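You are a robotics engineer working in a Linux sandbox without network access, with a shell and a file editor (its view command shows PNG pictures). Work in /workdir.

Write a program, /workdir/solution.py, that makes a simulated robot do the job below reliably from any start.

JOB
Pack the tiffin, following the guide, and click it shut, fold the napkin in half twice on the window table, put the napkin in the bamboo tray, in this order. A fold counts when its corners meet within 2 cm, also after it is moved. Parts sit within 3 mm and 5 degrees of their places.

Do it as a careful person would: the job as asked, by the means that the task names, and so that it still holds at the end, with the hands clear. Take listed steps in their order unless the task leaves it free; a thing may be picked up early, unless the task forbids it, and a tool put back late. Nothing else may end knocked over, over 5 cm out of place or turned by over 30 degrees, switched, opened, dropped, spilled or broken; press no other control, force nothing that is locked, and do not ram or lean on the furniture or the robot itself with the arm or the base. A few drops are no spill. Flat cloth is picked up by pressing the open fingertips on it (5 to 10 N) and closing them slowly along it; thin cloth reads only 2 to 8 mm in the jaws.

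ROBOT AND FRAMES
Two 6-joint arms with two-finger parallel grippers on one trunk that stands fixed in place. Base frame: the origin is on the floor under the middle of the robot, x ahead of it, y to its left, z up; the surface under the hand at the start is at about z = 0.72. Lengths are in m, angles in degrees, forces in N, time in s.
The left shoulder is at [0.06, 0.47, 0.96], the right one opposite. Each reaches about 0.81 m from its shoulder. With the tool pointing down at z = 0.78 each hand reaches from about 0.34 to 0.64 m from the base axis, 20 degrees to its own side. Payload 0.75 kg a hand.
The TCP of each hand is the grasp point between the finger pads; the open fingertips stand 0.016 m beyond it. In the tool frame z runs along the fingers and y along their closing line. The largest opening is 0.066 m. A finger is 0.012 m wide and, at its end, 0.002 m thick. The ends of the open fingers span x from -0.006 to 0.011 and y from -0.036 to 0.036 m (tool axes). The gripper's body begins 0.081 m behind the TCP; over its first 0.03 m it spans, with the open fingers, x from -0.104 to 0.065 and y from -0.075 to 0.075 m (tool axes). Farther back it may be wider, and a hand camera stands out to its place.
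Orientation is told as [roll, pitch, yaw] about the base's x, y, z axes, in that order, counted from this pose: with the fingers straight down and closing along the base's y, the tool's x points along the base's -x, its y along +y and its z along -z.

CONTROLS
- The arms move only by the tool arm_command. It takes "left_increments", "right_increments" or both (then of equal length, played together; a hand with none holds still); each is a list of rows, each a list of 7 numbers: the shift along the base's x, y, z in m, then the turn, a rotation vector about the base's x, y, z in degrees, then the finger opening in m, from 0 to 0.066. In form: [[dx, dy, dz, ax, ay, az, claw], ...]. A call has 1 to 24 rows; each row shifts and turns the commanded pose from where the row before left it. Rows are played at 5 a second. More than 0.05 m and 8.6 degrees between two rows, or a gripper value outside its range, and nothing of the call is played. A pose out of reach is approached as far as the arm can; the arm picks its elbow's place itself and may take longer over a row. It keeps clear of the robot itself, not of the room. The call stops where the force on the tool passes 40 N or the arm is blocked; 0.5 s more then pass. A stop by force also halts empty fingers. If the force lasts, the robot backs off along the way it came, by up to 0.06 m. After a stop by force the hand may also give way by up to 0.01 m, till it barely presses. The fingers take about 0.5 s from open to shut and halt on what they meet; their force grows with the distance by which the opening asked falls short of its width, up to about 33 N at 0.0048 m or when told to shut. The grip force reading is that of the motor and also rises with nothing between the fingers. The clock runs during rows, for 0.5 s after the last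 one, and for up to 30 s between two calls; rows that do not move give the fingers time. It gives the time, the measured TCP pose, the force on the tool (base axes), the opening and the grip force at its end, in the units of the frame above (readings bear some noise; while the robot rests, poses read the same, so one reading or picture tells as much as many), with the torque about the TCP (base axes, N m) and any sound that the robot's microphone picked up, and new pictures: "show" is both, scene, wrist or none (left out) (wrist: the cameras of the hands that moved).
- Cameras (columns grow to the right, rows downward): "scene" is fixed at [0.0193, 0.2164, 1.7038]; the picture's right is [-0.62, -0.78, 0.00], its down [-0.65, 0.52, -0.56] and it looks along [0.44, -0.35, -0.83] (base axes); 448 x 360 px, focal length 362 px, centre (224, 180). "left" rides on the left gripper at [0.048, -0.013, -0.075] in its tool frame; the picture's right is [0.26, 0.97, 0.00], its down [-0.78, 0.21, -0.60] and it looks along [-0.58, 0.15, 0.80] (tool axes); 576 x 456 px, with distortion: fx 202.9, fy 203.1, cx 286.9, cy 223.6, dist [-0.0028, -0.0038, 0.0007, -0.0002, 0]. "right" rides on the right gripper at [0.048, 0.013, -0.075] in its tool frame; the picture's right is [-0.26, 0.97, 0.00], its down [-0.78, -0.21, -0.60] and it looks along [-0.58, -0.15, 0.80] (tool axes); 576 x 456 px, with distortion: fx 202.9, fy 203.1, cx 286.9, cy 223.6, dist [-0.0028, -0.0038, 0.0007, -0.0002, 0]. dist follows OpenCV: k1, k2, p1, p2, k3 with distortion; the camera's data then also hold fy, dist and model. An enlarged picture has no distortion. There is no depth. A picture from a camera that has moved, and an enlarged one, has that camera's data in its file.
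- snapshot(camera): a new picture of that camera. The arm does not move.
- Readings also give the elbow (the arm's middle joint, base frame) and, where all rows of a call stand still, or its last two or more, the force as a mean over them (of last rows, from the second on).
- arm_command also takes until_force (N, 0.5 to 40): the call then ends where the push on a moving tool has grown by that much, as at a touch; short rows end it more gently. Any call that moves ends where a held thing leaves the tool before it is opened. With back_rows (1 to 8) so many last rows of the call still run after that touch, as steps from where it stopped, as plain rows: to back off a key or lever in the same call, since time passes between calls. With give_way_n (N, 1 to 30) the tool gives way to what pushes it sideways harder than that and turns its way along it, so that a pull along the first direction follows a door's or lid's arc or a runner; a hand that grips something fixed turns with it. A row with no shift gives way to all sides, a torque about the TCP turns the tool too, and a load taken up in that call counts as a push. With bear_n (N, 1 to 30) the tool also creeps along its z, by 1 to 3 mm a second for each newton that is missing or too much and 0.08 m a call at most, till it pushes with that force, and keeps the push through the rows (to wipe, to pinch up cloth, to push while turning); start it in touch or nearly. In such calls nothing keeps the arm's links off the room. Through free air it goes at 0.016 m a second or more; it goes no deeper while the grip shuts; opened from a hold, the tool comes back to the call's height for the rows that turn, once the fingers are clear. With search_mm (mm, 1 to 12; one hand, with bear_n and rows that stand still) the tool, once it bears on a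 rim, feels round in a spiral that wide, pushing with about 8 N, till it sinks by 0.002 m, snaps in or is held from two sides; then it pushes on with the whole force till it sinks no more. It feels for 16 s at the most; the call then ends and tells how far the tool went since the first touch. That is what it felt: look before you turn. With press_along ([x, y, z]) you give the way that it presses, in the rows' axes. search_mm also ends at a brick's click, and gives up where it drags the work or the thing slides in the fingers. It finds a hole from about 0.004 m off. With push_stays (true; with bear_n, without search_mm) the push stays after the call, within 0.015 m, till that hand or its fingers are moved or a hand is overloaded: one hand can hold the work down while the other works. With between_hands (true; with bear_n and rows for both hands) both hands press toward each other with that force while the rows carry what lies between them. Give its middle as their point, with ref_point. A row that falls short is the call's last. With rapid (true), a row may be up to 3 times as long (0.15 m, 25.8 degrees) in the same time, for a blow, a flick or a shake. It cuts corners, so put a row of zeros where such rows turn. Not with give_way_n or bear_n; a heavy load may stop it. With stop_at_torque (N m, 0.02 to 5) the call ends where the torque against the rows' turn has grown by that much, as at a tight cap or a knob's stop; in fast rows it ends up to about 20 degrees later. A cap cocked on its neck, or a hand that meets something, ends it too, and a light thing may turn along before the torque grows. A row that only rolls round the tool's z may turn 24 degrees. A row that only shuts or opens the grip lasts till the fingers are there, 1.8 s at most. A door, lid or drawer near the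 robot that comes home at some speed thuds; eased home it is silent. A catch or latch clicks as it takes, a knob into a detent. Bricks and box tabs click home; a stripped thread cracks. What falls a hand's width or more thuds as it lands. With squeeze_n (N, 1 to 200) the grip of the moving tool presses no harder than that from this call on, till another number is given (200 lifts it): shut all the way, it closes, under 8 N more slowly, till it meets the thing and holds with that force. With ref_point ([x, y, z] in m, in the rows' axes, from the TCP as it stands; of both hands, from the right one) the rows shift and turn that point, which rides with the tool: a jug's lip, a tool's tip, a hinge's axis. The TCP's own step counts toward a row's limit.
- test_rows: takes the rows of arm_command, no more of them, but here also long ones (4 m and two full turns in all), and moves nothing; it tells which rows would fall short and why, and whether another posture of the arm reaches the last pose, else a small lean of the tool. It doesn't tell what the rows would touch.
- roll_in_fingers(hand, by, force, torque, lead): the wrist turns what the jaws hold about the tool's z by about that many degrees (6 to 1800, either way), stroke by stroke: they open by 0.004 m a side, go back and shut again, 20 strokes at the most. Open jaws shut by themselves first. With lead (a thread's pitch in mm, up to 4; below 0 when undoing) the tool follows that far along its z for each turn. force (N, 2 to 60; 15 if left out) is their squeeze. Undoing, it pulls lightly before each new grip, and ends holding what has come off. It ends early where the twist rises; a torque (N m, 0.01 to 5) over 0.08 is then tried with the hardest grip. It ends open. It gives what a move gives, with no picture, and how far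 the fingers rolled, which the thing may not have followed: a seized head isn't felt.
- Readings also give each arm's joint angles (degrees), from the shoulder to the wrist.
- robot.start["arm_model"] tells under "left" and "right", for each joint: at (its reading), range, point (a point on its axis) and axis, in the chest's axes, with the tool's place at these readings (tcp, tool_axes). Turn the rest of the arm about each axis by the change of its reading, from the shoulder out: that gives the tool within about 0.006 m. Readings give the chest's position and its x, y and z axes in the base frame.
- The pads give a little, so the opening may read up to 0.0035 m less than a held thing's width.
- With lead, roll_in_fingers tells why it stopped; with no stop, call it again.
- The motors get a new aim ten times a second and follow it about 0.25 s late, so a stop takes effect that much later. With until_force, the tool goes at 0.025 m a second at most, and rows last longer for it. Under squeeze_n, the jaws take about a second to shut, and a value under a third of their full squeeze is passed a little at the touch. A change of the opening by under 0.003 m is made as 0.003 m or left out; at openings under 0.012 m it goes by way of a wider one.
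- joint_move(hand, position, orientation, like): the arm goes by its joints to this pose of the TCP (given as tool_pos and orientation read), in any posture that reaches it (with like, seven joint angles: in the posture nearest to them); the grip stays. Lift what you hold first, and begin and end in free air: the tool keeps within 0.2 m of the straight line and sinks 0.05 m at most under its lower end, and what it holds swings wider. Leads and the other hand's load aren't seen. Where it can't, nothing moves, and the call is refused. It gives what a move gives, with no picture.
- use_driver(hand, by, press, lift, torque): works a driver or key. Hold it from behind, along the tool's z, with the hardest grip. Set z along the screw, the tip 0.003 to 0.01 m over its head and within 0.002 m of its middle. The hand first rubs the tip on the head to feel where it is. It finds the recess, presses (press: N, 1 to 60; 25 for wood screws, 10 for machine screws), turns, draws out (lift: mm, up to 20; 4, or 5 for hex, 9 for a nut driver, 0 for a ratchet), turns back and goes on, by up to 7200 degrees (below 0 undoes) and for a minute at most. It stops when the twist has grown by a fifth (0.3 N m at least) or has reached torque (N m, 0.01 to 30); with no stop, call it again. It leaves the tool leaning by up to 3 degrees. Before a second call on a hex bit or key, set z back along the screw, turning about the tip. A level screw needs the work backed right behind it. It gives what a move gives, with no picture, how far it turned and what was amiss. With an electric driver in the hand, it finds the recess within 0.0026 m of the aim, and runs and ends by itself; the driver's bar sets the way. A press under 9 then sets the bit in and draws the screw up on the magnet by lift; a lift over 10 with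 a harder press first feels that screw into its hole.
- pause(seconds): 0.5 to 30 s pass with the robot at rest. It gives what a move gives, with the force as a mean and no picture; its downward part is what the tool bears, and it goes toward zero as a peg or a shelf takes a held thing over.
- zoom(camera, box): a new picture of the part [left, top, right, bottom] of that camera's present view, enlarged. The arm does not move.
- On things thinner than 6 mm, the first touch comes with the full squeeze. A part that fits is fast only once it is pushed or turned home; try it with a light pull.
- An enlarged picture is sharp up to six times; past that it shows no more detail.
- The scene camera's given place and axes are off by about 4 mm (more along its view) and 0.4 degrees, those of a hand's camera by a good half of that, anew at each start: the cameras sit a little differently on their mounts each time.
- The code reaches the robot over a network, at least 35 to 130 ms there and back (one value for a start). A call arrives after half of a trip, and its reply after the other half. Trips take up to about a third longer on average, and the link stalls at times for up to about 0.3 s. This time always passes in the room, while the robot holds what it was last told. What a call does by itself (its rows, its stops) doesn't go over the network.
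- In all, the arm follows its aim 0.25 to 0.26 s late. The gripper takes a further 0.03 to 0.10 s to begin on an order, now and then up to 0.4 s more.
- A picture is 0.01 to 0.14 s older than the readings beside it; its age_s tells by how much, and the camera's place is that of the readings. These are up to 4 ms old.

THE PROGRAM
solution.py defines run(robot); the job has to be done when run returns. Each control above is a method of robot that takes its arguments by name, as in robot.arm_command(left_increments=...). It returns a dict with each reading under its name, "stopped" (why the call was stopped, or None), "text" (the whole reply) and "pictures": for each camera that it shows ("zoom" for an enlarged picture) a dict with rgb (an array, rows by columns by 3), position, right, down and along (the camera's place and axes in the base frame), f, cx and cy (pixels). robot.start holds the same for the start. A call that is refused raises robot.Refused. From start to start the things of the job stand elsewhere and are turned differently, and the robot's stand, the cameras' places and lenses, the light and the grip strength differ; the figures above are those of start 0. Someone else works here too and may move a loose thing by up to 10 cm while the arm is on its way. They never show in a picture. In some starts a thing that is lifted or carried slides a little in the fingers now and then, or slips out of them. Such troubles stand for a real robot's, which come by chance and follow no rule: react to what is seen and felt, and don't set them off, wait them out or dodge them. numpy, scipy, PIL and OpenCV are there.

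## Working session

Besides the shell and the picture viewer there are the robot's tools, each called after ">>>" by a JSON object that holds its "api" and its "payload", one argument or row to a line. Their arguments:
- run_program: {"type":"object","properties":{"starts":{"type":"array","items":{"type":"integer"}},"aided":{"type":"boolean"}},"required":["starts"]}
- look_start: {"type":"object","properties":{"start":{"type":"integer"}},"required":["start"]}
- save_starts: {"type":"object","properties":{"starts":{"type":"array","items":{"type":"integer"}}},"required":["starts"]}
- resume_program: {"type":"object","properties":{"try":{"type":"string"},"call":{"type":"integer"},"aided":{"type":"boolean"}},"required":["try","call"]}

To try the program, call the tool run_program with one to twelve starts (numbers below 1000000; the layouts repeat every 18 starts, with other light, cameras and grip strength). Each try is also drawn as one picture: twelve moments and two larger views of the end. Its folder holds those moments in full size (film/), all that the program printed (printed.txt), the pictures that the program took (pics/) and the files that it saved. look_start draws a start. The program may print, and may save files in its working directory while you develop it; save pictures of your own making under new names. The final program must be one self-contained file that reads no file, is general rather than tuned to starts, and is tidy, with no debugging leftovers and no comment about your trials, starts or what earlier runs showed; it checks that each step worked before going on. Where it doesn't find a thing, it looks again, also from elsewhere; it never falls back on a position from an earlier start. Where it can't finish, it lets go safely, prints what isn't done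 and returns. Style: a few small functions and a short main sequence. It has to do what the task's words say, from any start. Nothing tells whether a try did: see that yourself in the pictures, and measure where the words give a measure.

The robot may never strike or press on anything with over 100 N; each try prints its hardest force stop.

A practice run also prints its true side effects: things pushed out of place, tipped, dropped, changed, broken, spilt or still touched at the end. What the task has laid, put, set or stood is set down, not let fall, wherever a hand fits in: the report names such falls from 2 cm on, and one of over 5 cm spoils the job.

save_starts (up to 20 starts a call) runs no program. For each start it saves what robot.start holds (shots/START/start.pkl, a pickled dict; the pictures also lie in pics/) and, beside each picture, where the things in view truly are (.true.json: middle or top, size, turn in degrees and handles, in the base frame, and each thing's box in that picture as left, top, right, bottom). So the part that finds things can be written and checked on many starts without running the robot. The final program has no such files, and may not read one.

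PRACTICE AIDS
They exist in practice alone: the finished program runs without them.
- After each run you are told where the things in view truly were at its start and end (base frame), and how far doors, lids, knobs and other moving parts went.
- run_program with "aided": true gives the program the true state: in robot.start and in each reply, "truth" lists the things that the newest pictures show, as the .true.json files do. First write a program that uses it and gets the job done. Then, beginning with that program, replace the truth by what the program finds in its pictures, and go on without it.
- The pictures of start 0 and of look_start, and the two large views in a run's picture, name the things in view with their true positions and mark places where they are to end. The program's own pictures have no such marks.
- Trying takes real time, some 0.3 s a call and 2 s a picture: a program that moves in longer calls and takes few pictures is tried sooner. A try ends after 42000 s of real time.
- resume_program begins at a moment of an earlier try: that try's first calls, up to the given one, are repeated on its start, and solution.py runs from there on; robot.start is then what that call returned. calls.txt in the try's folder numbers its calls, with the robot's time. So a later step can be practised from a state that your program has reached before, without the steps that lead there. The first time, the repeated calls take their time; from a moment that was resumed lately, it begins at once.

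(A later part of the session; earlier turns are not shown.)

View /workdir/v/a.png

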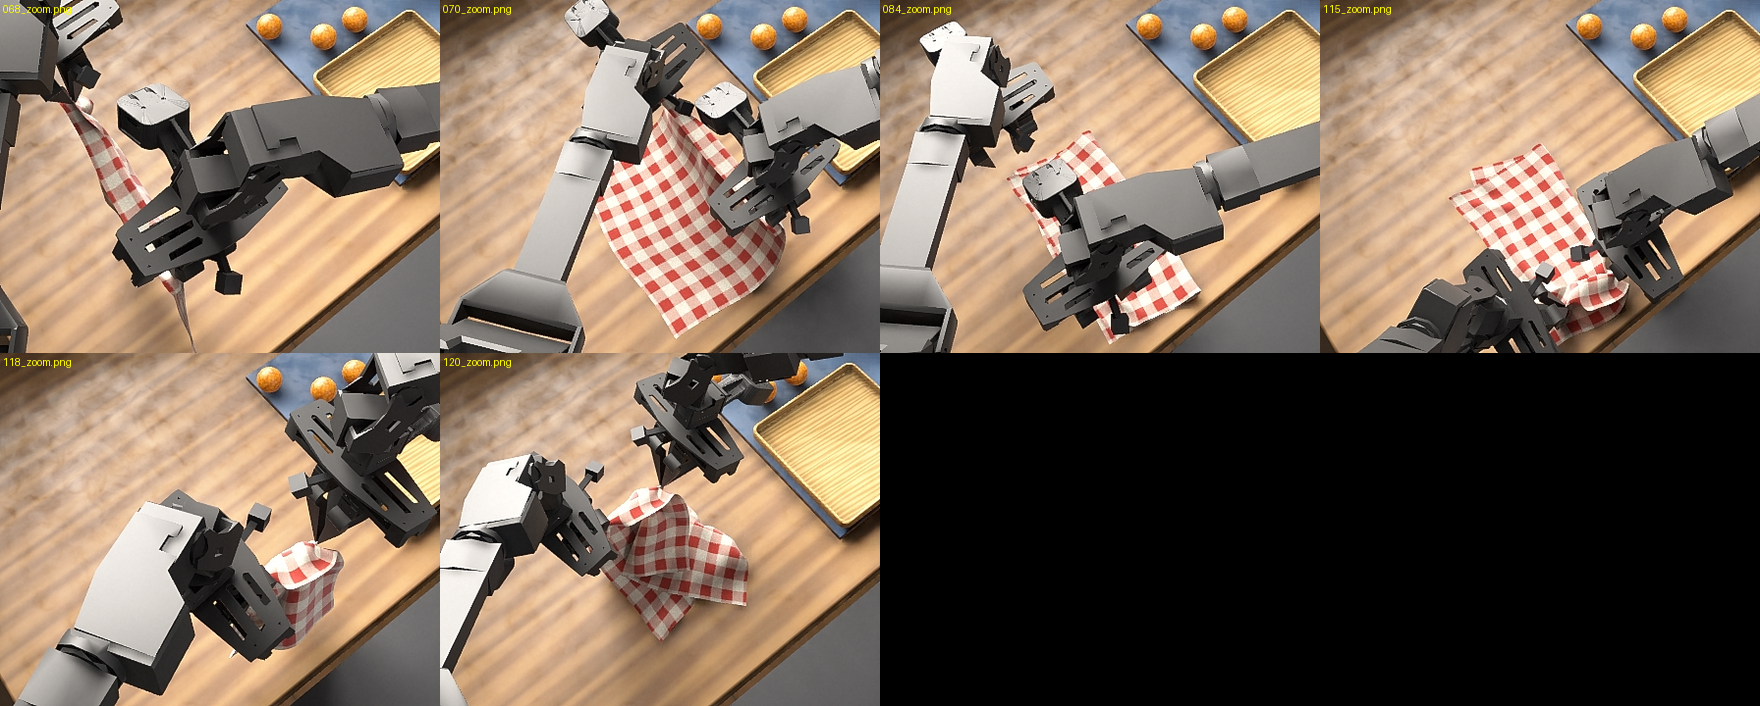

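```bash
cd /workdir; cp runs/017_start0/state.pkl data/s17.pkl; grep -n zoom runs/017_start0/calls.txt
cat >> t_nap.py <<'E'
def scoop(d,A,start,u,yaw,lean=20,w=0.03,travel=0.032,force=6,slide_first=False):
    """outer fingertip starts on the table at start, and travels along u"""
    rot=hand_pose(yaw,D(lean),bearing(u)); across=rot[:,1]*np.sign(rot[:,1]@u)
    g=at(start,TABLE_Z)+across*w/2-rot[:,2]*TIP-rot[:,0]*0.004
    A.opening=w; A.move(g+[0,0,.05],rot); A.move(g+[0,0,.012],rot,step=.015,within=.0015); d.look(A,'scoop')
    o=dict(bear_n=force,press_along=[0,0,-1])
    A.send([[0]*6+[w]]*7,**o); p0=A.pos; d.look(A,'pressed')
    slide=travel-w/2*np.cos(D(lean)); A.opening=0
    if slide_first:
        A.send([[*(u*slide/6),0,0,0,w]]*6,**o); d.look(A,'slid'); slide=0
    A.send([[*(u*slide/8-UP*w/2*np.sin(D(lean))/8),0,0,0,x] for x in np.linspace(w,0,9)[1:]]+[[0]*7]*4,**o); p1=A.pos; w1=A.width; d.look(A,'shut')
    A.move(A.pos+[0,0,.015],rot,within=.004); print('scoop',A.side,'press',(p0*1e3).round(),'shut',(p1*1e3).round(),w1,'up',(A.pos*1e3).round(),A.width,A.reply[A.side+'_grip_force']); d.look(A,'up'); nap(d)
E
cat > t4.py <<'E'
def run(robot):
    d=Dev(robot,'/workdir/data/s17.pkl'); L,R=d.L,d.R; L.opening=R.opening=.03
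    try:
        c=corners(d); nap(d); near=sorted(range(4),key=lambda i:c[i][0])[:2]
        R.move(P(.3,-.2,.88),hand_pose(0,D(25),D(90)))
        L.move(P(.3,.12,.85),hand_pose(0,D(25),D(-90)))
        scoop(d,L,P(c[near,0].max()+.014,c[near,1].max()+.006,0),-Y,0,lean=25)
        scoop(d,R,P(c[near,0].max()+.010,c[near,1].mean()-.138,0),Y,0,lean=25,travel=.035)
        together({A:[(A.pos+[0.02,0,.07],A.rot)] for A in(L,R)}); d.look(L); d.look(R); shot(d,'lift')
    finally: d.save()
E
cat t_common.py t_nap.py t4.py > t.py; ./build.sh t.py
```

```text
55:55 90.2 s zoom
57:57 93.9 s zoom
69:69 113.4 s zoom
96:96 154.0 s zoom
98:98 158.5 s zoom
100:100 162.1 s zoom
```

>>> {"api": "resume_program", "payload": {
  "try": "017_start0",
  "call": 69,
  "aided": true
}}

```text
start 0: the program ran to its end; ended at 150 s after 35 calls; force stops 0; side effects: tf napkin is still touched; picture: runs/018_start0/film.png
truly, at the start (base frame, m): yellow rice tin middle [0.53, -0.465, 0.752], turned -90.0 degrees; roti roll middle [0.294, -0.465, 0.739], turned 0.0 degrees; roti roll middle [0.437, -0.562, 0.739], turned -176.0 degrees; roti roll middle [0.414, -0.465, 0.739], turned 0.0 degrees; laddoo sweet middle [0.496, -0.31, 0.747], turned 172.0 degrees; laddoo sweet middle [0.563, -0.206, 0.747], turned -82.0 degrees; laddoo sweet middle [0.587, -0.339, 0.747], turned 156.0 degrees; red tiffin tin middle [0.335, -0.602, 0.752], turned -90.0 degrees; green tiffin tin middle [0.42, -0.728, 0.755], turned -90.0 degrees; tiffin lid middle [0.52, -0.615, 0.744], turned -90.0 degrees; napkin middle [0.421, 0.065, 0.72], its own corners [[0.334, 0.235, 0.721], [0.253, -0.012, 0.721], [0.502, -0.097, 0.721], [0.582, 0.15, 0.722]], 100% lying open; window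 table top [0.605, -0.45, 0.72], turned -90.0 degrees; tray top [0.367, -0.292, 0.733], turned -90.0 degrees; blue board middle [0.435, -0.49, 0.724], turned -90.0 degrees; bamboo tray middle [0.367, -0.292, 0.739], turned -90.0 degrees
truly, at the end (base frame, m): yellow rice tin middle [0.53, -0.465, 0.752], turned -90.0 degrees; roti roll middle [0.294, -0.465, 0.739], turned 0.0 degrees; roti roll middle [0.437, -0.562, 0.739], turned -176.0 degrees; roti roll middle [0.414, -0.465, 0.739], turned 0.0 degrees; laddoo sweet middle [0.501, -0.255, 0.747], turned -90.0 degrees; laddoo sweet middle [0.496, -0.31, 0.747], turned 172.0 degrees; laddoo sweet middle [0.563, -0.206, 0.747], turned -82.0 degrees; laddoo sweet middle [0.587, -0.339, 0.747], turned 156.0 degrees; red tiffin tin middle [0.335, -0.602, 0.752], turned -90.0 degrees; green tiffin tin middle [0.42, -0.728, 0.755], turned -90.0 degrees; tiffin lid middle [0.52, -0.615, 0.744], turned -90.0 degrees; napkin middle [0.362, 0.023, 0.747], its own corners [[0.478, 0.086, 0.724], [0.273, 0.076, 0.802], [0.241, 0.047, 0.721], [0.489, 0.067, 0.722]], 39% lying open; window table top [0.605, -0.45, 0.72], turned -90.0 degrees; bamboo tray middle [0.367, -0.292, 0.739], turned -90.0 degrees
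   nap  [[500, 81, 725], [247, 95, 721], [248, 101, 721], [505, 67, 722]] 0.734 0.51
scoop left press [268.  96. 744.] shut [274.  78. 737.] 0.0018 up [273.  80. 751.] 0.0018 7.8
   nap  [[486, 89, 723], [254, 69, 726], [246, 85, 721], [498, 69, 722]] 0.744 0.5
scoop right press [261. -32. 742.] shut [263. -14. 736.] 0.0018 up [264. -13. 751.] 0.0018 32.9
   nap  [[491, 86, 724], [254, 72, 730], [252, 100, 721], [501, 66, 722]] 0.748 0.5
   nap lift [[478, 86, 724], [273, 76, 802], [241, 47, 721], [489, 67, 722]] 0.82 0.39
     L [292.  83. 820.] 0.0018 R [286. -10. 822.] 0.0018
```

```bash
cd /workdir; python3 mont.py 4 480 $(ls runs/018_start0/pics/*.png | tail -11)
```

```text
(no output)
```

View /workdir/v/a.png

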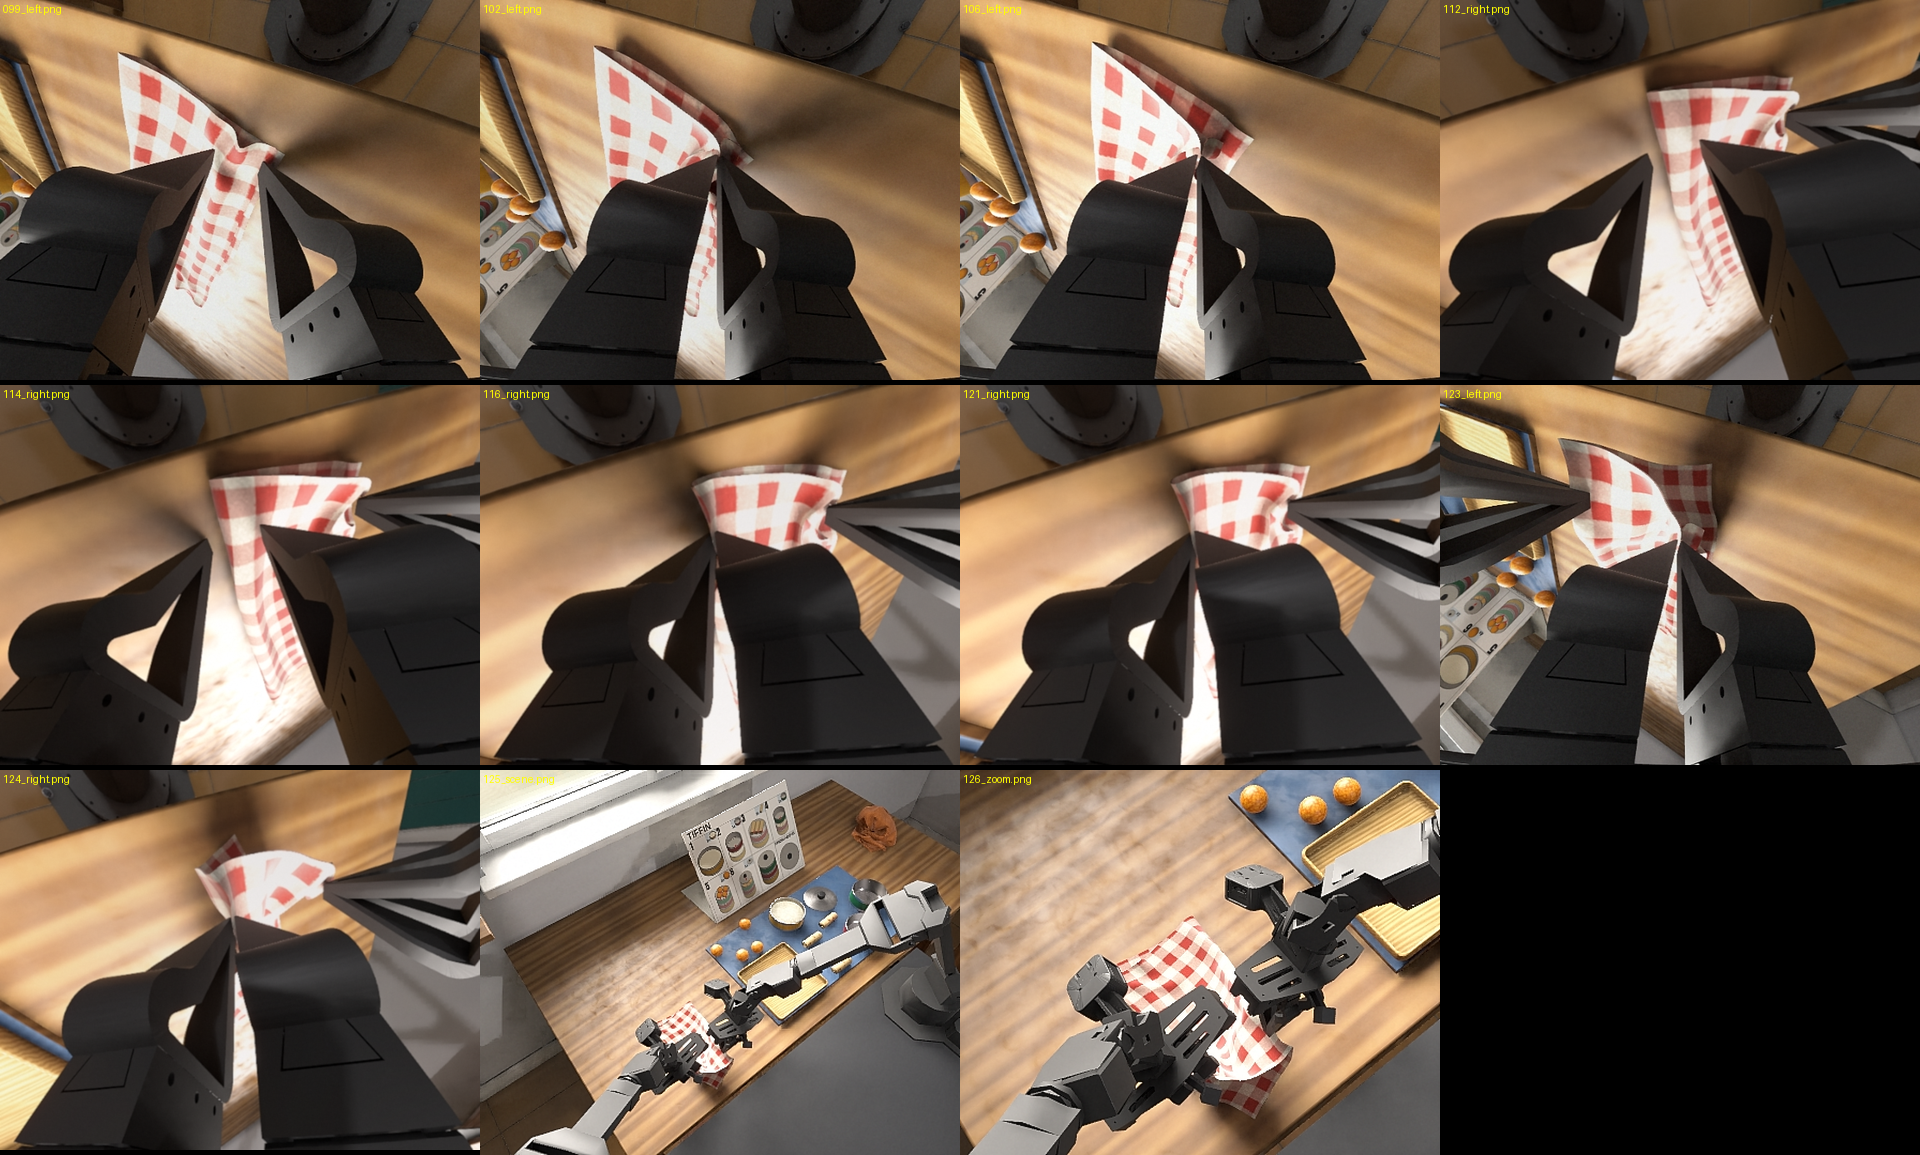

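```bash
cd /workdir
cat > t4.py <<'E'
def test(d,A,start,u,yaw,**o):
    scoop(d,A,start,u,yaw,**o); p=A.pos; A.move(p+[0,0,.035],A.rot); d.look(A); nap(d,'LIFT'); A.move(p,A.rot); A.grip(.03); A.move(p+[0,0,.06],A.rot); 
def run(robot):
    d=Dev(robot,'/workdir/data/s17.pkl'); L,R=d.L,d.R; L.opening=R.opening=.03
    try:
        c=corners(d); nap(d); near=sorted(range(4),key=lambda i:c[i][0])[:2]; far=[i for i in range(4) if i not in near]
        R.move(P(.3,-.25,.88),hand_pose(0))
        test(d,L,P(c[near,0].max()+.014,c[near,1].max()+.006,0),-Y,0,lean=2,w=.04,travel=.04,force=10)
        c=corners(d)
        test(d,L,P(c[far,0].min()-.025,c[far,1].min()-.006,0),-Y,0,lean=0,w=.066,travel=.033,force=10)
    finally: d.save()
E
sed -i 's/A.send(\[\[0\]\*6+\[w\]\]\*7,\*\*o); p0=A.pos; d.look(A,.pressed.)/A.send([[0]*6+[w]]*7,**o); p0=A.pos; d.look(A,"pressed")/; s/rot,step=.015,within=.0015); d.look(A,.scoop.)/rot,step=.015,within=.0015)/; s/; d.look(A,.up.); nap(d)/; nap(d)/' t_nap.py
cat t_common.py t_nap.py t4.py > t.py; ./build.sh t.py; python3 dry.py 0 data/s17.pkl | tail -1
```

```text
dry ok 32.2 20
```

>>> {"api": "resume_program", "payload": {
  "try": "017_start0",
  "call": 69,
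  "aided": true
}}

```text
start 0: the program crashed; ended at 136 s after 18 calls; force stops 0; side effects: none; picture: runs/019_start0/film.png
truly, at the start (base frame, m): yellow rice tin middle [0.53, -0.465, 0.752], turned -90.0 degrees; roti roll middle [0.294, -0.465, 0.739], turned 0.0 degrees; roti roll middle [0.437, -0.562, 0.739], turned -176.0 degrees; roti roll middle [0.414, -0.465, 0.739], turned 0.0 degrees; laddoo sweet middle [0.496, -0.31, 0.747], turned 172.0 degrees; laddoo sweet middle [0.563, -0.206, 0.747], turned -82.0 degrees; laddoo sweet middle [0.587, -0.339, 0.747], turned 156.0 degrees; red tiffin tin middle [0.335, -0.602, 0.752], turned -90.0 degrees; green tiffin tin middle [0.42, -0.728, 0.755], turned -90.0 degrees; tiffin lid middle [0.52, -0.615, 0.744], turned -90.0 degrees; napkin middle [0.421, 0.065, 0.72], its own corners [[0.334, 0.235, 0.721], [0.253, -0.012, 0.721], [0.502, -0.097, 0.721], [0.582, 0.15, 0.722]], 100% lying open; window table top [0.605, -0.45, 0.72], turned -90.0 degrees; tray top [0.367, -0.292, 0.733], turned -90.0 degrees; blue board middle [0.435, -0.49, 0.724], turned -90.0 degrees; bamboo tray middle [0.367, -0.292, 0.739], turned -90.0 degrees
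truly, at the end (base frame, m): yellow rice tin middle [0.53, -0.465, 0.752], turned -90.0 degrees; roti roll middle [0.294, -0.465, 0.739], turned 0.0 degrees; laddoo sweet middle [0.501, -0.255, 0.747], turned -90.0 degrees; laddoo sweet middle [0.496, -0.31, 0.747], turned 172.0 degrees; laddoo sweet middle [0.563, -0.206, 0.747], turned -82.0 degrees; laddoo sweet middle [0.587, -0.339, 0.747], turned 156.0 degrees; red tiffin tin middle [0.335, -0.602, 0.752], turned -90.0 degrees; green tiffin tin middle [0.42, -0.728, 0.755], turned -90.0 degrees; tiffin lid middle [0.52, -0.615, 0.744], turned -90.0 degrees; napkin middle [0.357, 0.028, 0.723], its own corners [[0.49, 0.083, 0.725], [0.248, 0.093, 0.721], [0.24, 0.082, 0.721], [0.495, 0.069, 0.722]], 50% lying open; window table top [0.605, -0.45, 0.72], turned -90.0 degrees; tray top [0.367, -0.292, 0.733], turned -90.0 degrees; bamboo tray middle [0.367, -0.292, 0.739], turned -90.0 degrees; blue board middle [0.435, -0.49, 0.724], turned -90.0 degrees
   nap  [[500, 81, 725], [247, 95, 721], [248, 101, 721], [505, 67, 722]] 0.734 0.51
scoop left press [267.  85. 739.] shut [273.  67. 738.] 0.0032 up [270.  67. 751.] 0.0022 33.2
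   nap  [[495, 84, 724], [259, 59, 732], [257, 58, 720], [501, 70, 722]] 0.744 0.48
   nap LIFT [[490, 83, 724], [257, 58, 779], [255, 57, 765], [495, 69, 722]] 0.79 0.47
Traceback (most recent call last):
  File "solution.py", line 647, in run
    test(d,L,P(c[far,0].min()-.025,c[far,1].min()-.006,0),-Y,0,lean=0,w=.066,travel=.033,force=10)
    ~~~~^^^^^^^^^^^^^^^^^^^^^^^^^^^^^^^^^^^^^^^^^^^^^^^^^^^^^^^^^^^^^^^^^^^^^^^^^^^^^^^^^^^^^^^^^^
  File "solution.py", line 639, in test
    scoop(d,A,start,u,yaw,**o); p=A.pos; A.move(p+[0,0,.035],A.rot); d.look(A); nap(d,'LIFT'); A.move(p,A.rot); A.grip(.03); A.move(p+[0,0,.06],A.rot);
    ~~~~~^^^^^^^^^^^^^^^^^^^^^
  File "solution.py", line 630, in scoop
    A.opening=w; A.move(g+[0,0,.05],rot); A.move(g+[0,0,.012],rot,step=.015,within=.0015)
                 ~~~~~~^^^^^^^^^^^^^^^^^
  File "solution.py", line 193, in move
    self.follow(self.line(pos, rot, step), **options)
    ~~~~~~~~~~~^^^^^^^^^^^^^^^^^^^^^^^^^^^^^^^^^^^^^^
  File "solution.py", line 184, in follow
    raise Trouble(f"the {self.side} arm cannot reach {np.round(poses[-1][0], 3)}")
<run_path>.Trouble: the left arm cannot reach [0.47 0.03 0.79]
```

```bash
cd /workdir; python3 mont.py 3 576 $(ls runs/019_start0/pics/*.png | tail -6)
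```

```text
(no output)
```

View /workdir/v/a.png

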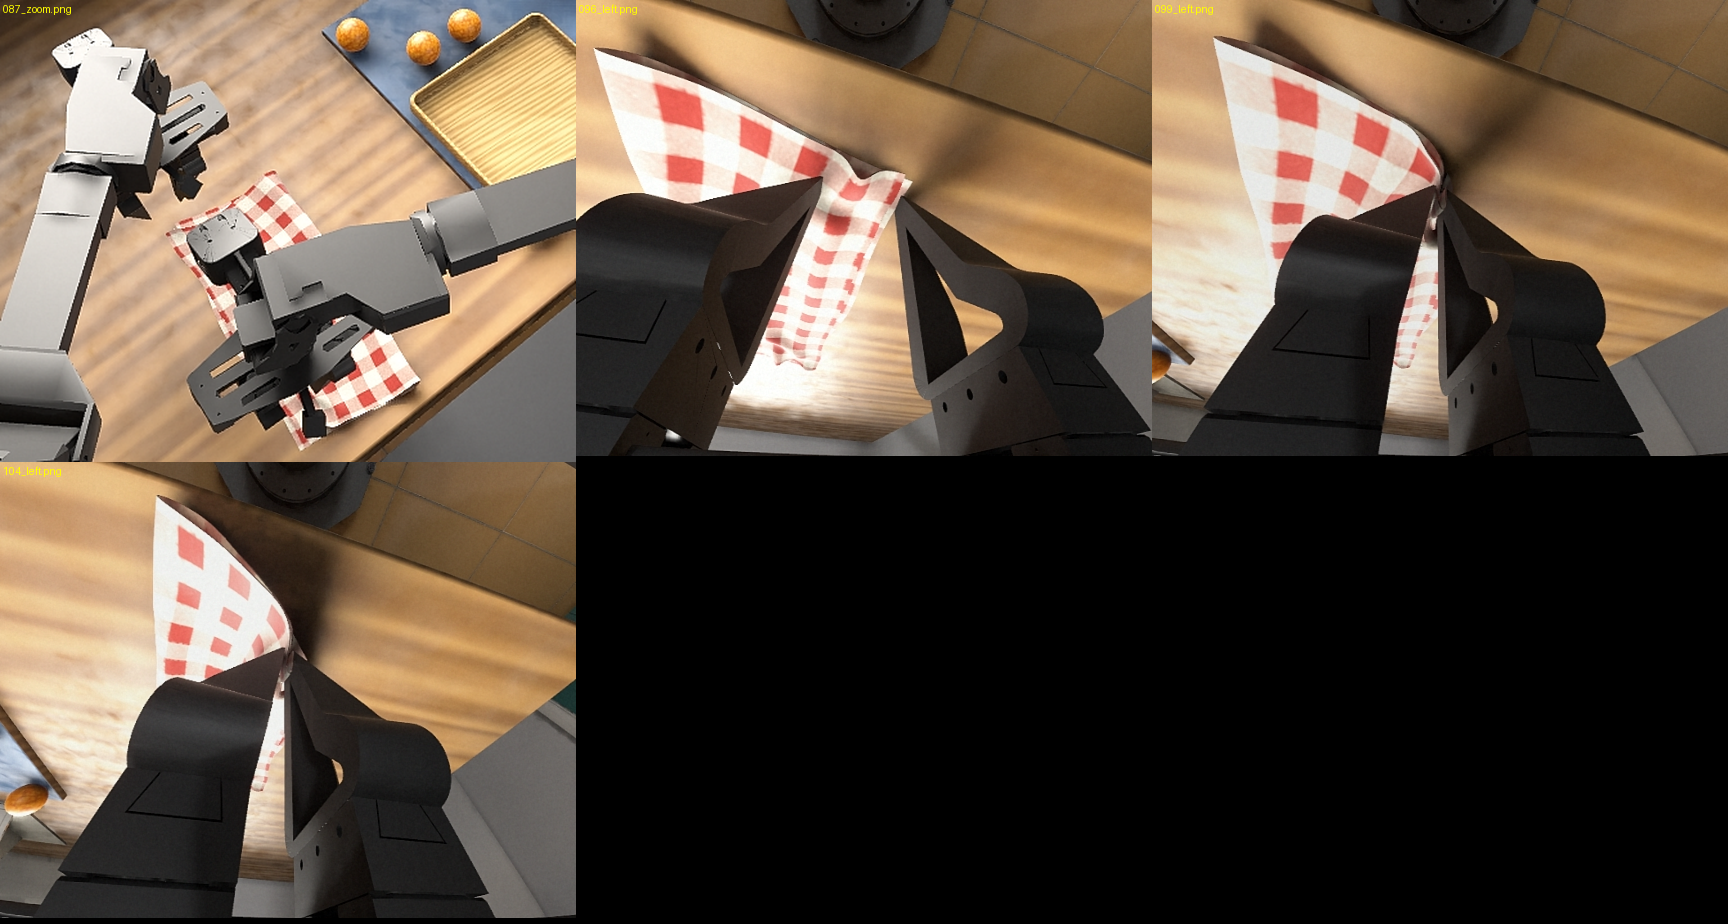

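```bash
cd /workdir
sed -i 's/; d.look(A,"pressed")//; s/; d.look(A,.shut.)//; s/A.reply\[A.side+._grip_force.\]); nap(d)$/A.reply[A.side+"_grip_force"])/' t_nap.py
cat > t4.py <<'E'
def test(d,A,tag,start,u,yaw,**o):
    print('---',tag,o,(start*1e3).round()); scoop(d,A,start,u,yaw,**o); p=A.pos; A.move(p+[0,0,.035],A.rot); d.look(A); nap(d,'LIFT %.4f'%A.width); A.move(p-u*.012,A.rot); A.grip(.03); A.move(p+[0,0,.05],A.rot); d.look(A); nap(d,'after')
def run(robot):
    d=Dev(robot,'/workdir/data/s17.pkl'); L,R=d.L,d.R; L.opening=R.opening=.03
    try:
        c=corners(d); nap(d); near=sorted(range(4),key=lambda i:c[i][0])[:2]; far=[i for i in range(4) if i not in near]
        R.move(P(.3,-.25,.88),hand_pose(0))
        def edge(out): c=corners(d); return P(c[near,0].max()+.014,c[near,1].max()+out,0)
        test(d,L,'far out',edge(.014),-Y,0,lean=1,w=.05,travel=.05,force=7)
        test(d,L,'small',edge(.005),-Y,0,lean=1,w=.03,travel=.03,force=7)
        test(d,L,'no slide',edge(.005),-Y,0,lean=1,w=.05,travel=.025,force=7)
        test(d,L,'inner low',edge(.005),-Y,0,lean=-3,w=.045,travel=.045,force=7)
        c=corners(d); test(d,L,'top wide',P(c[near,0].max()+.014,c[near,1].min()-.008,0),-Y,0,lean=0,w=.066,travel=.033,force=10)
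        c=corners(d); test(d,L,'short edge',P(c[near,0].min()-.006,c[near,1].min()-.014,0),X,D(90),lean=1,w=.045,travel=.045,force=7)
    finally: d.save()
E
cat t_common.py t_nap.py t4.py > t.py; ./build.sh t.py; python3 dry.py 0 data/s17.pkl | tail -1
```

```text
--- top wide {'lean': 0, 'w': 0.066, 'travel': 0.033, 'force': 10} [320. -46.   0.]
Traceback (most recent call last):
  File "/workdir/dry.py", line 35, in <module>
    G['run'](r); print('dry ok',r.t,r.calls)
    ~~~~~~~~^^^
  File "solution.py", line 650, in run
    c=corners(d); test(d,L,'top wide',P(c[near,0].max()+.014,c[near,1].min()-.008,0),-Y,0,lean=0,w=.066,travel=.033,force=10)
                  ~~~~^^^^^^^^^^^^^^^^^^^^^^^^^^^^^^^^^^^^^^^^^^^^^^^^^^^^^^^^^^^^^^^^^^^^^^^^^^^^^^^^^^^^^^^^^^^^^^^^^^^^^^^
  File "solution.py", line 639, in test
    print('---',tag,o,(start*1e3).round()); scoop(d,A,start,u,yaw,**o); p=A.pos; A.move(p+[0,0,.035],A.rot); d.look(A); nap(d,'LIFT %.4f'%A.width); A.move(p-u*.012,A.rot); A.grip(.03); A.move(p+[0,0,.05],A.rot); d.look(A); nap(d,'after')
                                            ~~~~~^^^^^^^^^^^^^^^^^^^^^
  File "solution.py", line 630, in scoop
    A.opening=w; A.move(g+[0,0,.05],rot); A.move(g+[0,0,.012],rot,step=.015,within=.0015)
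                 ~~~~~~^^^^^^^^^^^^^^^^^
  File "solution.py", line 193, in move
    self.follow(self.line(pos, rot, step), **options)
    ~~~~~~~~~~~^^^^^^^^^^^^^^^^^^^^^^^^^^^^^^^^^^^^^^
  File "solution.py", line 184, in follow
    raise Trouble(f"the {self.side} arm cannot reach {np.round(poses[-1][0], 3)}")
<run_path>.Trouble: the left arm cannot reach [ 0.32 -0.08  0.79]
```

>>> {"api": "resume_program", "payload": {
  "try": "017_start0",
  "call": 69,
  "aided": true
}}

```text
start 0: the program crashed; ended at 216 s after 80 calls; force stops 0; side effects: none; picture: runs/020_start0/film.png
truly, at the start (base frame, m): yellow rice tin middle [0.53, -0.465, 0.752], turned -90.0 degrees; roti roll middle [0.294, -0.465, 0.739], turned 0.0 degrees; roti roll middle [0.437, -0.562, 0.739], turned -176.0 degrees; roti roll middle [0.414, -0.465, 0.739], turned 0.0 degrees; laddoo sweet middle [0.496, -0.31, 0.747], turned 172.0 degrees; laddoo sweet middle [0.563, -0.206, 0.747], turned -82.0 degrees; laddoo sweet middle [0.587, -0.339, 0.747], turned 156.0 degrees; red tiffin tin middle [0.335, -0.602, 0.752], turned -90.0 degrees; green tiffin tin middle [0.42, -0.728, 0.755], turned -90.0 degrees; tiffin lid middle [0.52, -0.615, 0.744], turned -90.0 degrees; napkin middle [0.421, 0.065, 0.72], its own corners [[0.334, 0.235, 0.721], [0.253, -0.012, 0.721], [0.502, -0.097, 0.721], [0.582, 0.15, 0.722]], 100% lying open; window table top [0.605, -0.45, 0.72], turned -90.0 degrees; tray top [0.367, -0.292, 0.733], turned -90.0 degrees; blue board middle [0.435, -0.49, 0.724], turned -90.0 degrees; bamboo tray middle [0.367, -0.292, 0.739], turned -90.0 degrees
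truly, at the end (base frame, m): yellow rice tin middle [0.53, -0.465, 0.752], turned -90.0 degrees; roti roll middle [0.294, -0.465, 0.739], turned 0.0 degrees; roti roll middle [0.414, -0.465, 0.739], turned 0.0 degrees; laddoo sweet middle [0.501, -0.255, 0.747], turned -90.0 degrees; laddoo sweet middle [0.496, -0.31, 0.747], turned 172.0 degrees; laddoo sweet middle [0.563, -0.206, 0.747], turned -82.0 degrees; laddoo sweet middle [0.587, -0.339, 0.747], turned 156.0 degrees; red tiffin tin middle [0.335, -0.602, 0.752], turned -90.0 degrees; green tiffin tin middle [0.42, -0.728, 0.755], turned -90.0 degrees; tiffin lid middle [0.52, -0.615, 0.744], turned -90.0 degrees; napkin middle [0.31, 0.02, 0.724], its own corners [[0.436, 0.082, 0.722], [0.187, 0.072, 0.712], [0.205, 0.044, 0.72], [0.447, 0.061, 0.722]], 48% lying open; window table top [0.605, -0.45, 0.72], turned -90.0 degrees; tray top [0.367, -0.292, 0.733], turned -90.0 degrees; bamboo tray middle [0.367, -0.292, 0.739], turned -90.0 degrees; blue board middle [0.435, -0.49, 0.724], turned -90.0 degrees
 738.] 0.004 up [258.  61. 751.] 0.0025 32.9
   nap LIFT 0.0025 [[459, 94, 722], [231, 69, 771], [250, 48, 770], [466, 72, 722]] 0.791 0.4
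   nap after [[461, 92, 723], [223, 91, 721], [234, 56, 721], [467, 71, 722]] 0.752 0.46
--- top wide {'lean': 0, 'w': 0.066, 'travel': 0.033, 'force': 10} [248.  48.   0.]
scoop left press [252.  13. 738.] shut [254.  11. 738.] 0.0047 up [252.  12. 751.] 0.0022 32.5
   nap LIFT 0.0022 [[435, 83, 722], [196, 47, 716], [213, 35, 721], [447, 62, 722]] 0.791 0.41
   nap after [[436, 82, 722], [187, 72, 711], [205, 44, 720], [447, 61, 722]] 0.738 0.48
--- short edge {'lean': 1, 'w': 0.045, 'travel': 0.045, 'force': 7} [181.  30.   0.]
Traceback (most recent call last):
  File "solution.py", line 651, in run
    c=corners(d); test(d,L,'short edge',P(c[near,0].min()-.006,c[near,1].min()-.014,0),X,D(90),lean=1,w=.045,travel=.045,force=7)
                  ~~~~^^^^^^^^^^^^^^^^^^^^^^^^^^^^^^^^^^^^^^^^^^^^^^^^^^^^^^^^^^^^^^^^^^^^^^^^^^^^^^^^^^^^^^^^^^^^^^^^^^^^^^^^^^^
  File "solution.py", line 639, in test
    print('---',tag,o,(start*1e3).round()); scoop(d,A,start,u,yaw,**o); p=A.pos; A.move(p+[0,0,.035],A.rot); d.look(A); nap(d,'LIFT %.4f'%A.width); A.move(p-u*.012,A.rot); A.grip(.03); A.move(p+[0,0,.05],A.rot); d.look(A); nap(d,'after')
                                            ~~~~~^^^^^^^^^^^^^^^^^^^^^
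  File "solution.py", line 630, in scoop
    A.opening=w; A.move(g+[0,0,.05],rot); A.move(g+[0,0,.012],rot,step=.015,within=.0015)
                                          ~~~~~~^^^^^^^^^^^^^^^^^^^^^^^^^^^^^^^^^^^^^^^^^
  File "solution.py", line 197, in move
    self.follow([(pos, rot)])
    ~~~~~~~~~~~^^^^^^^^^^^^^^
  File "solution.py", line 186, in follow
    self.send(rows, **options)
    ~~~~~~~~~^^^^^^^^^^^^^^^^^
  File "solution.py", line 176, in send
    self.read(self.robot.arm_command(**{f"{self.side}_increments": rows[first:first + 24]}, **options))
              ~~~~~~~~~~~~~~~~~~~~~~^^^^^^^^^^^^^^^^^^^^^^^^^^^^^^^^^^^^^^^^^^^^^^^^^^^^^^^^^^^^^^^^^^
Refused: row 1 steps farther than a row can; nothing moved
```

```bash
cd /workdir; head -8 runs/020_start0/printed.txt; python3 mont.py 4 440 $(ls runs/020_start0/pics/*.png | tail -12)
```

```text
   nap  [[500, 81, 725], [247, 95, 721], [248, 101, 721], [505, 67, 722]] 0.734 0.51
--- far out {'lean': 1, 'w': 0.05, 'travel': 0.05, 'force': 7} [262. 115.   0.]
scoop left press [267.  87. 738.] shut [272.  64. 739.] 0.0036 up [270.  64. 751.] 0.0029 4.3
   nap LIFT 0.0029 [[487, 85, 723], [248, 58, 780], [250, 55, 769], [492, 69, 722]] 0.792 0.44
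   nap after [[487, 84, 724], [238, 85, 729], [242, 87, 721], [492, 69, 722]] 0.744 0.5
--- small {'lean': 1, 'w': 0.03, 'travel': 0.03, 'force': 7} [256.  92.   0.]
scoop left press [261.  75. 738.] shut [264.  62. 738.] 0.0061 up [263.  61. 753.] 0.0029 10.8
   nap LIFT 0.0029 [[478, 89, 721], [240, 55, 785], [248, 52, 775], [486, 70, 722]] 0.797 0.44
```

View /workdir/v/a.png

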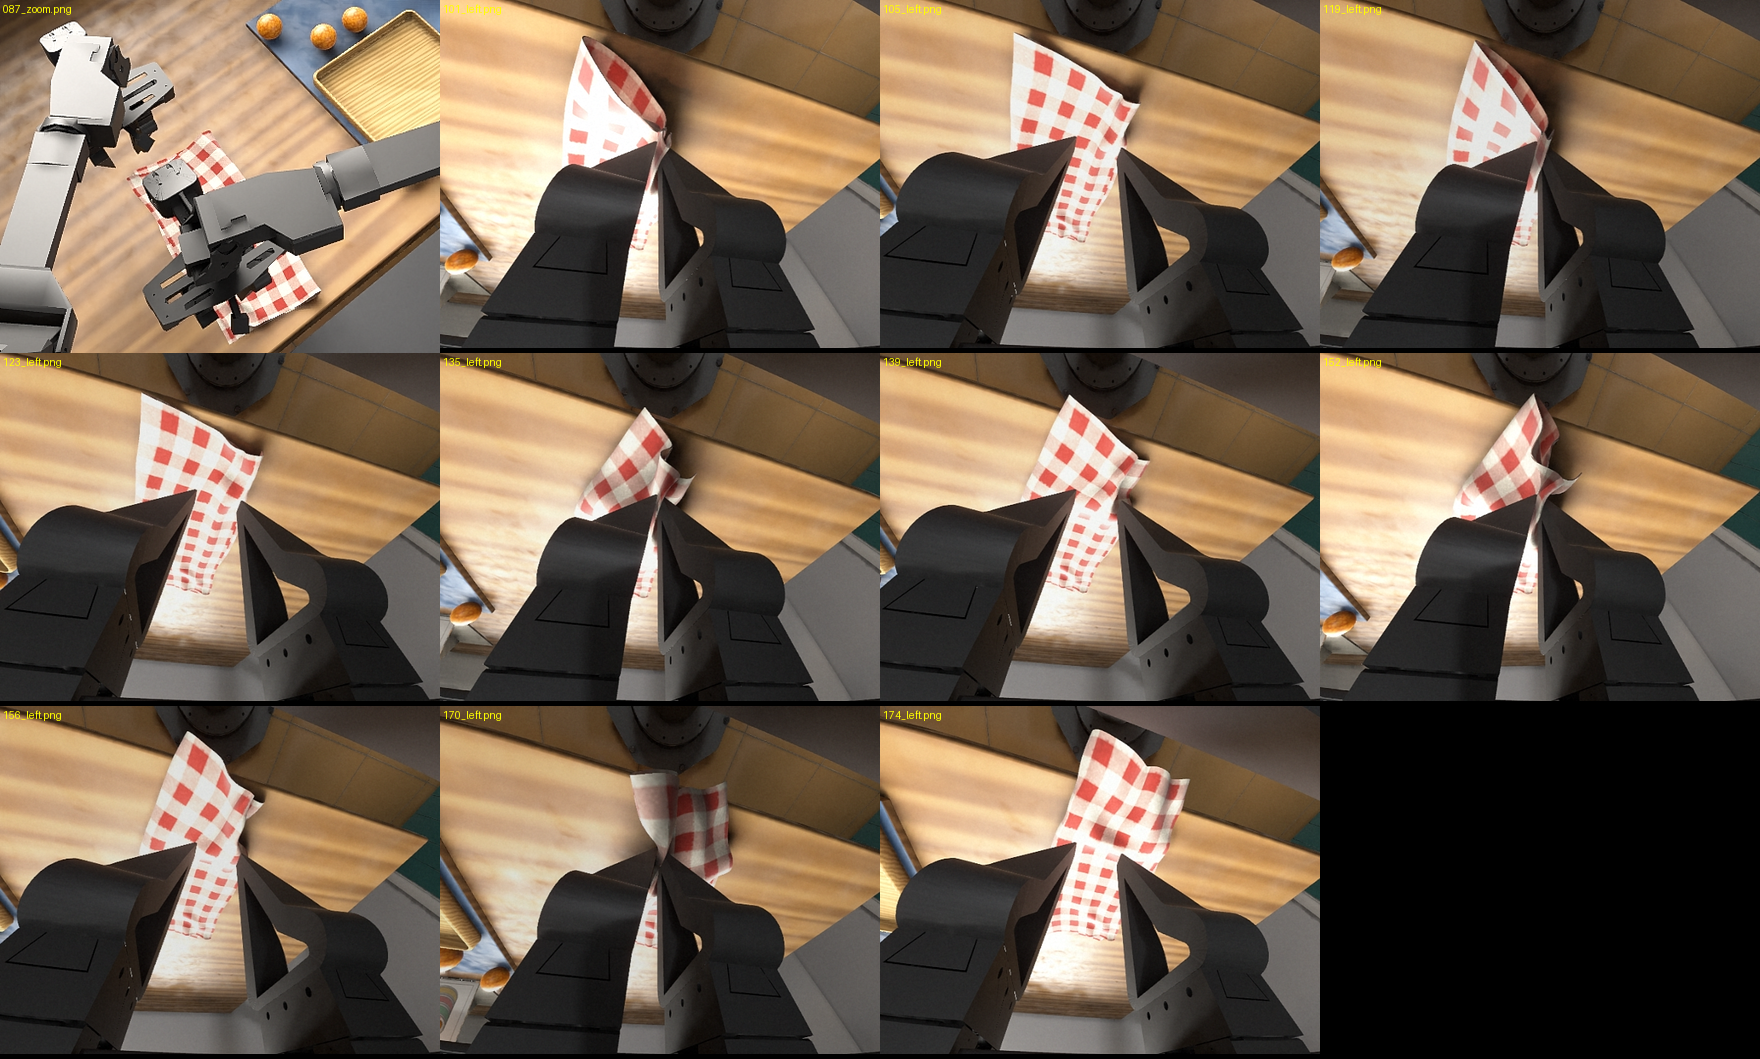

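```bash
cd /workdir; sed -n 9,20p runs/020_start0/printed.txt
```

```text
   nap after [[479, 88, 723], [227, 80, 732], [236, 85, 721], [486, 70, 722]] 0.744 0.5
--- no slide {'lean': 1, 'w': 0.05, 'travel': 0.025, 'force': 7} [250.  90.   0.]
scoop left press [254.  65. 739.] shut [254.  62. 739.] 0.0022 up [255.  62. 754.] 0.0022 32.1
   nap LIFT 0.0022 [[465, 92, 721], [229, 75, 760], [236, 57, 744], [473, 70, 722]] 0.787 0.42
   nap after [[467, 91, 722], [227, 99, 721], [237, 55, 721], [474, 69, 722]] 0.749 0.47
--- inner low {'lean': -3, 'w': 0.045, 'travel': 0.045, 'force': 7} [251. 104.   0.]
scoop left press [257.  81. 739.] shut [260.  60. 738.] 0.004 up [258.  61. 751.] 0.0025 32.9
   nap LIFT 0.0025 [[459, 94, 722], [231, 69, 771], [250, 48, 770], [466, 72, 722]] 0.791 0.4
   nap after [[461, 92, 723], [223, 91, 721], [234, 56, 721], [467, 71, 722]] 0.752 0.46
--- top wide {'lean': 0, 'w': 0.066, 'travel': 0.033, 'force': 10} [248.  48.   0.]
scoop left press [252.  13. 738.] shut [254.  11. 738.] 0.0047 up [252.  12. 751.] 0.0022 32.5
   nap LIFT 0.0022 [[435, 83, 722], [196, 47, 716], [213, 35, 721], [447, 62, 722]] 0.791 0.41
```

```bash
cd /workdir
ls -la --time-style=full-iso runs/008_*/printed.txt runs/007_start2/printed.txt; cat > a.py <<'E'
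exec(open('off.py').read())
V=[]
for f,s,tags in (('data/s12.pkl',14,('left','corner')),('data/s17.pkl',0,('left','over','done','half')),('data/s15.pkl',14,('',))):
    d=load(f,s); V+=[v for v in d.views if v.tag in tags]
V=V[1:6:2]+V[7:11:2]+V[11:16]+V[-6:-4]+V[-2:]
ims=[]
for v in V:
    c=v.tcp[:2]*.5+np.array([.4,.05])*.5
    im=np.float32(ortho(v,c,.2,cell=.001)); R,G,B=np.moveaxis(im,2,0); S=R+G+B+20
    red=(R-2*G+B)/S; yel=(G-B)/S
    ims+=[np.uint8(im),np.uint8(np.clip(np.dstack([red*1000+60,yel*1500,yel*0]),0,255))]
mont(ims,cols=6,w=320)
E
python3 a.py
```

```text
-rw-r--r-- 1 agent agent 1174 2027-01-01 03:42:21.668948123 +0000 runs/007_start2/printed.txt
-rw-r--r-- 1 agent agent   46 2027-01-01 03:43:50.039964890 +0000 runs/008_start14/printed.txt
-rw-r--r-- 1 agent agent    0 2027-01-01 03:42:50.786518930 +0000 runs/008_start22/printed.txt
-rw-r--r-- 1 agent agent  936 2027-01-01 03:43:00.015962780 +0000 runs/008_start26/printed.txt
-rw-r--r-- 1 agent agent    0 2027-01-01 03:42:51.641707931 +0000 runs/008_start27/printed.txt
-rw-r--r-- 1 agent agent  936 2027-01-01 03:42:59.197579956 +0000 runs/008_start35/printed.txt
```

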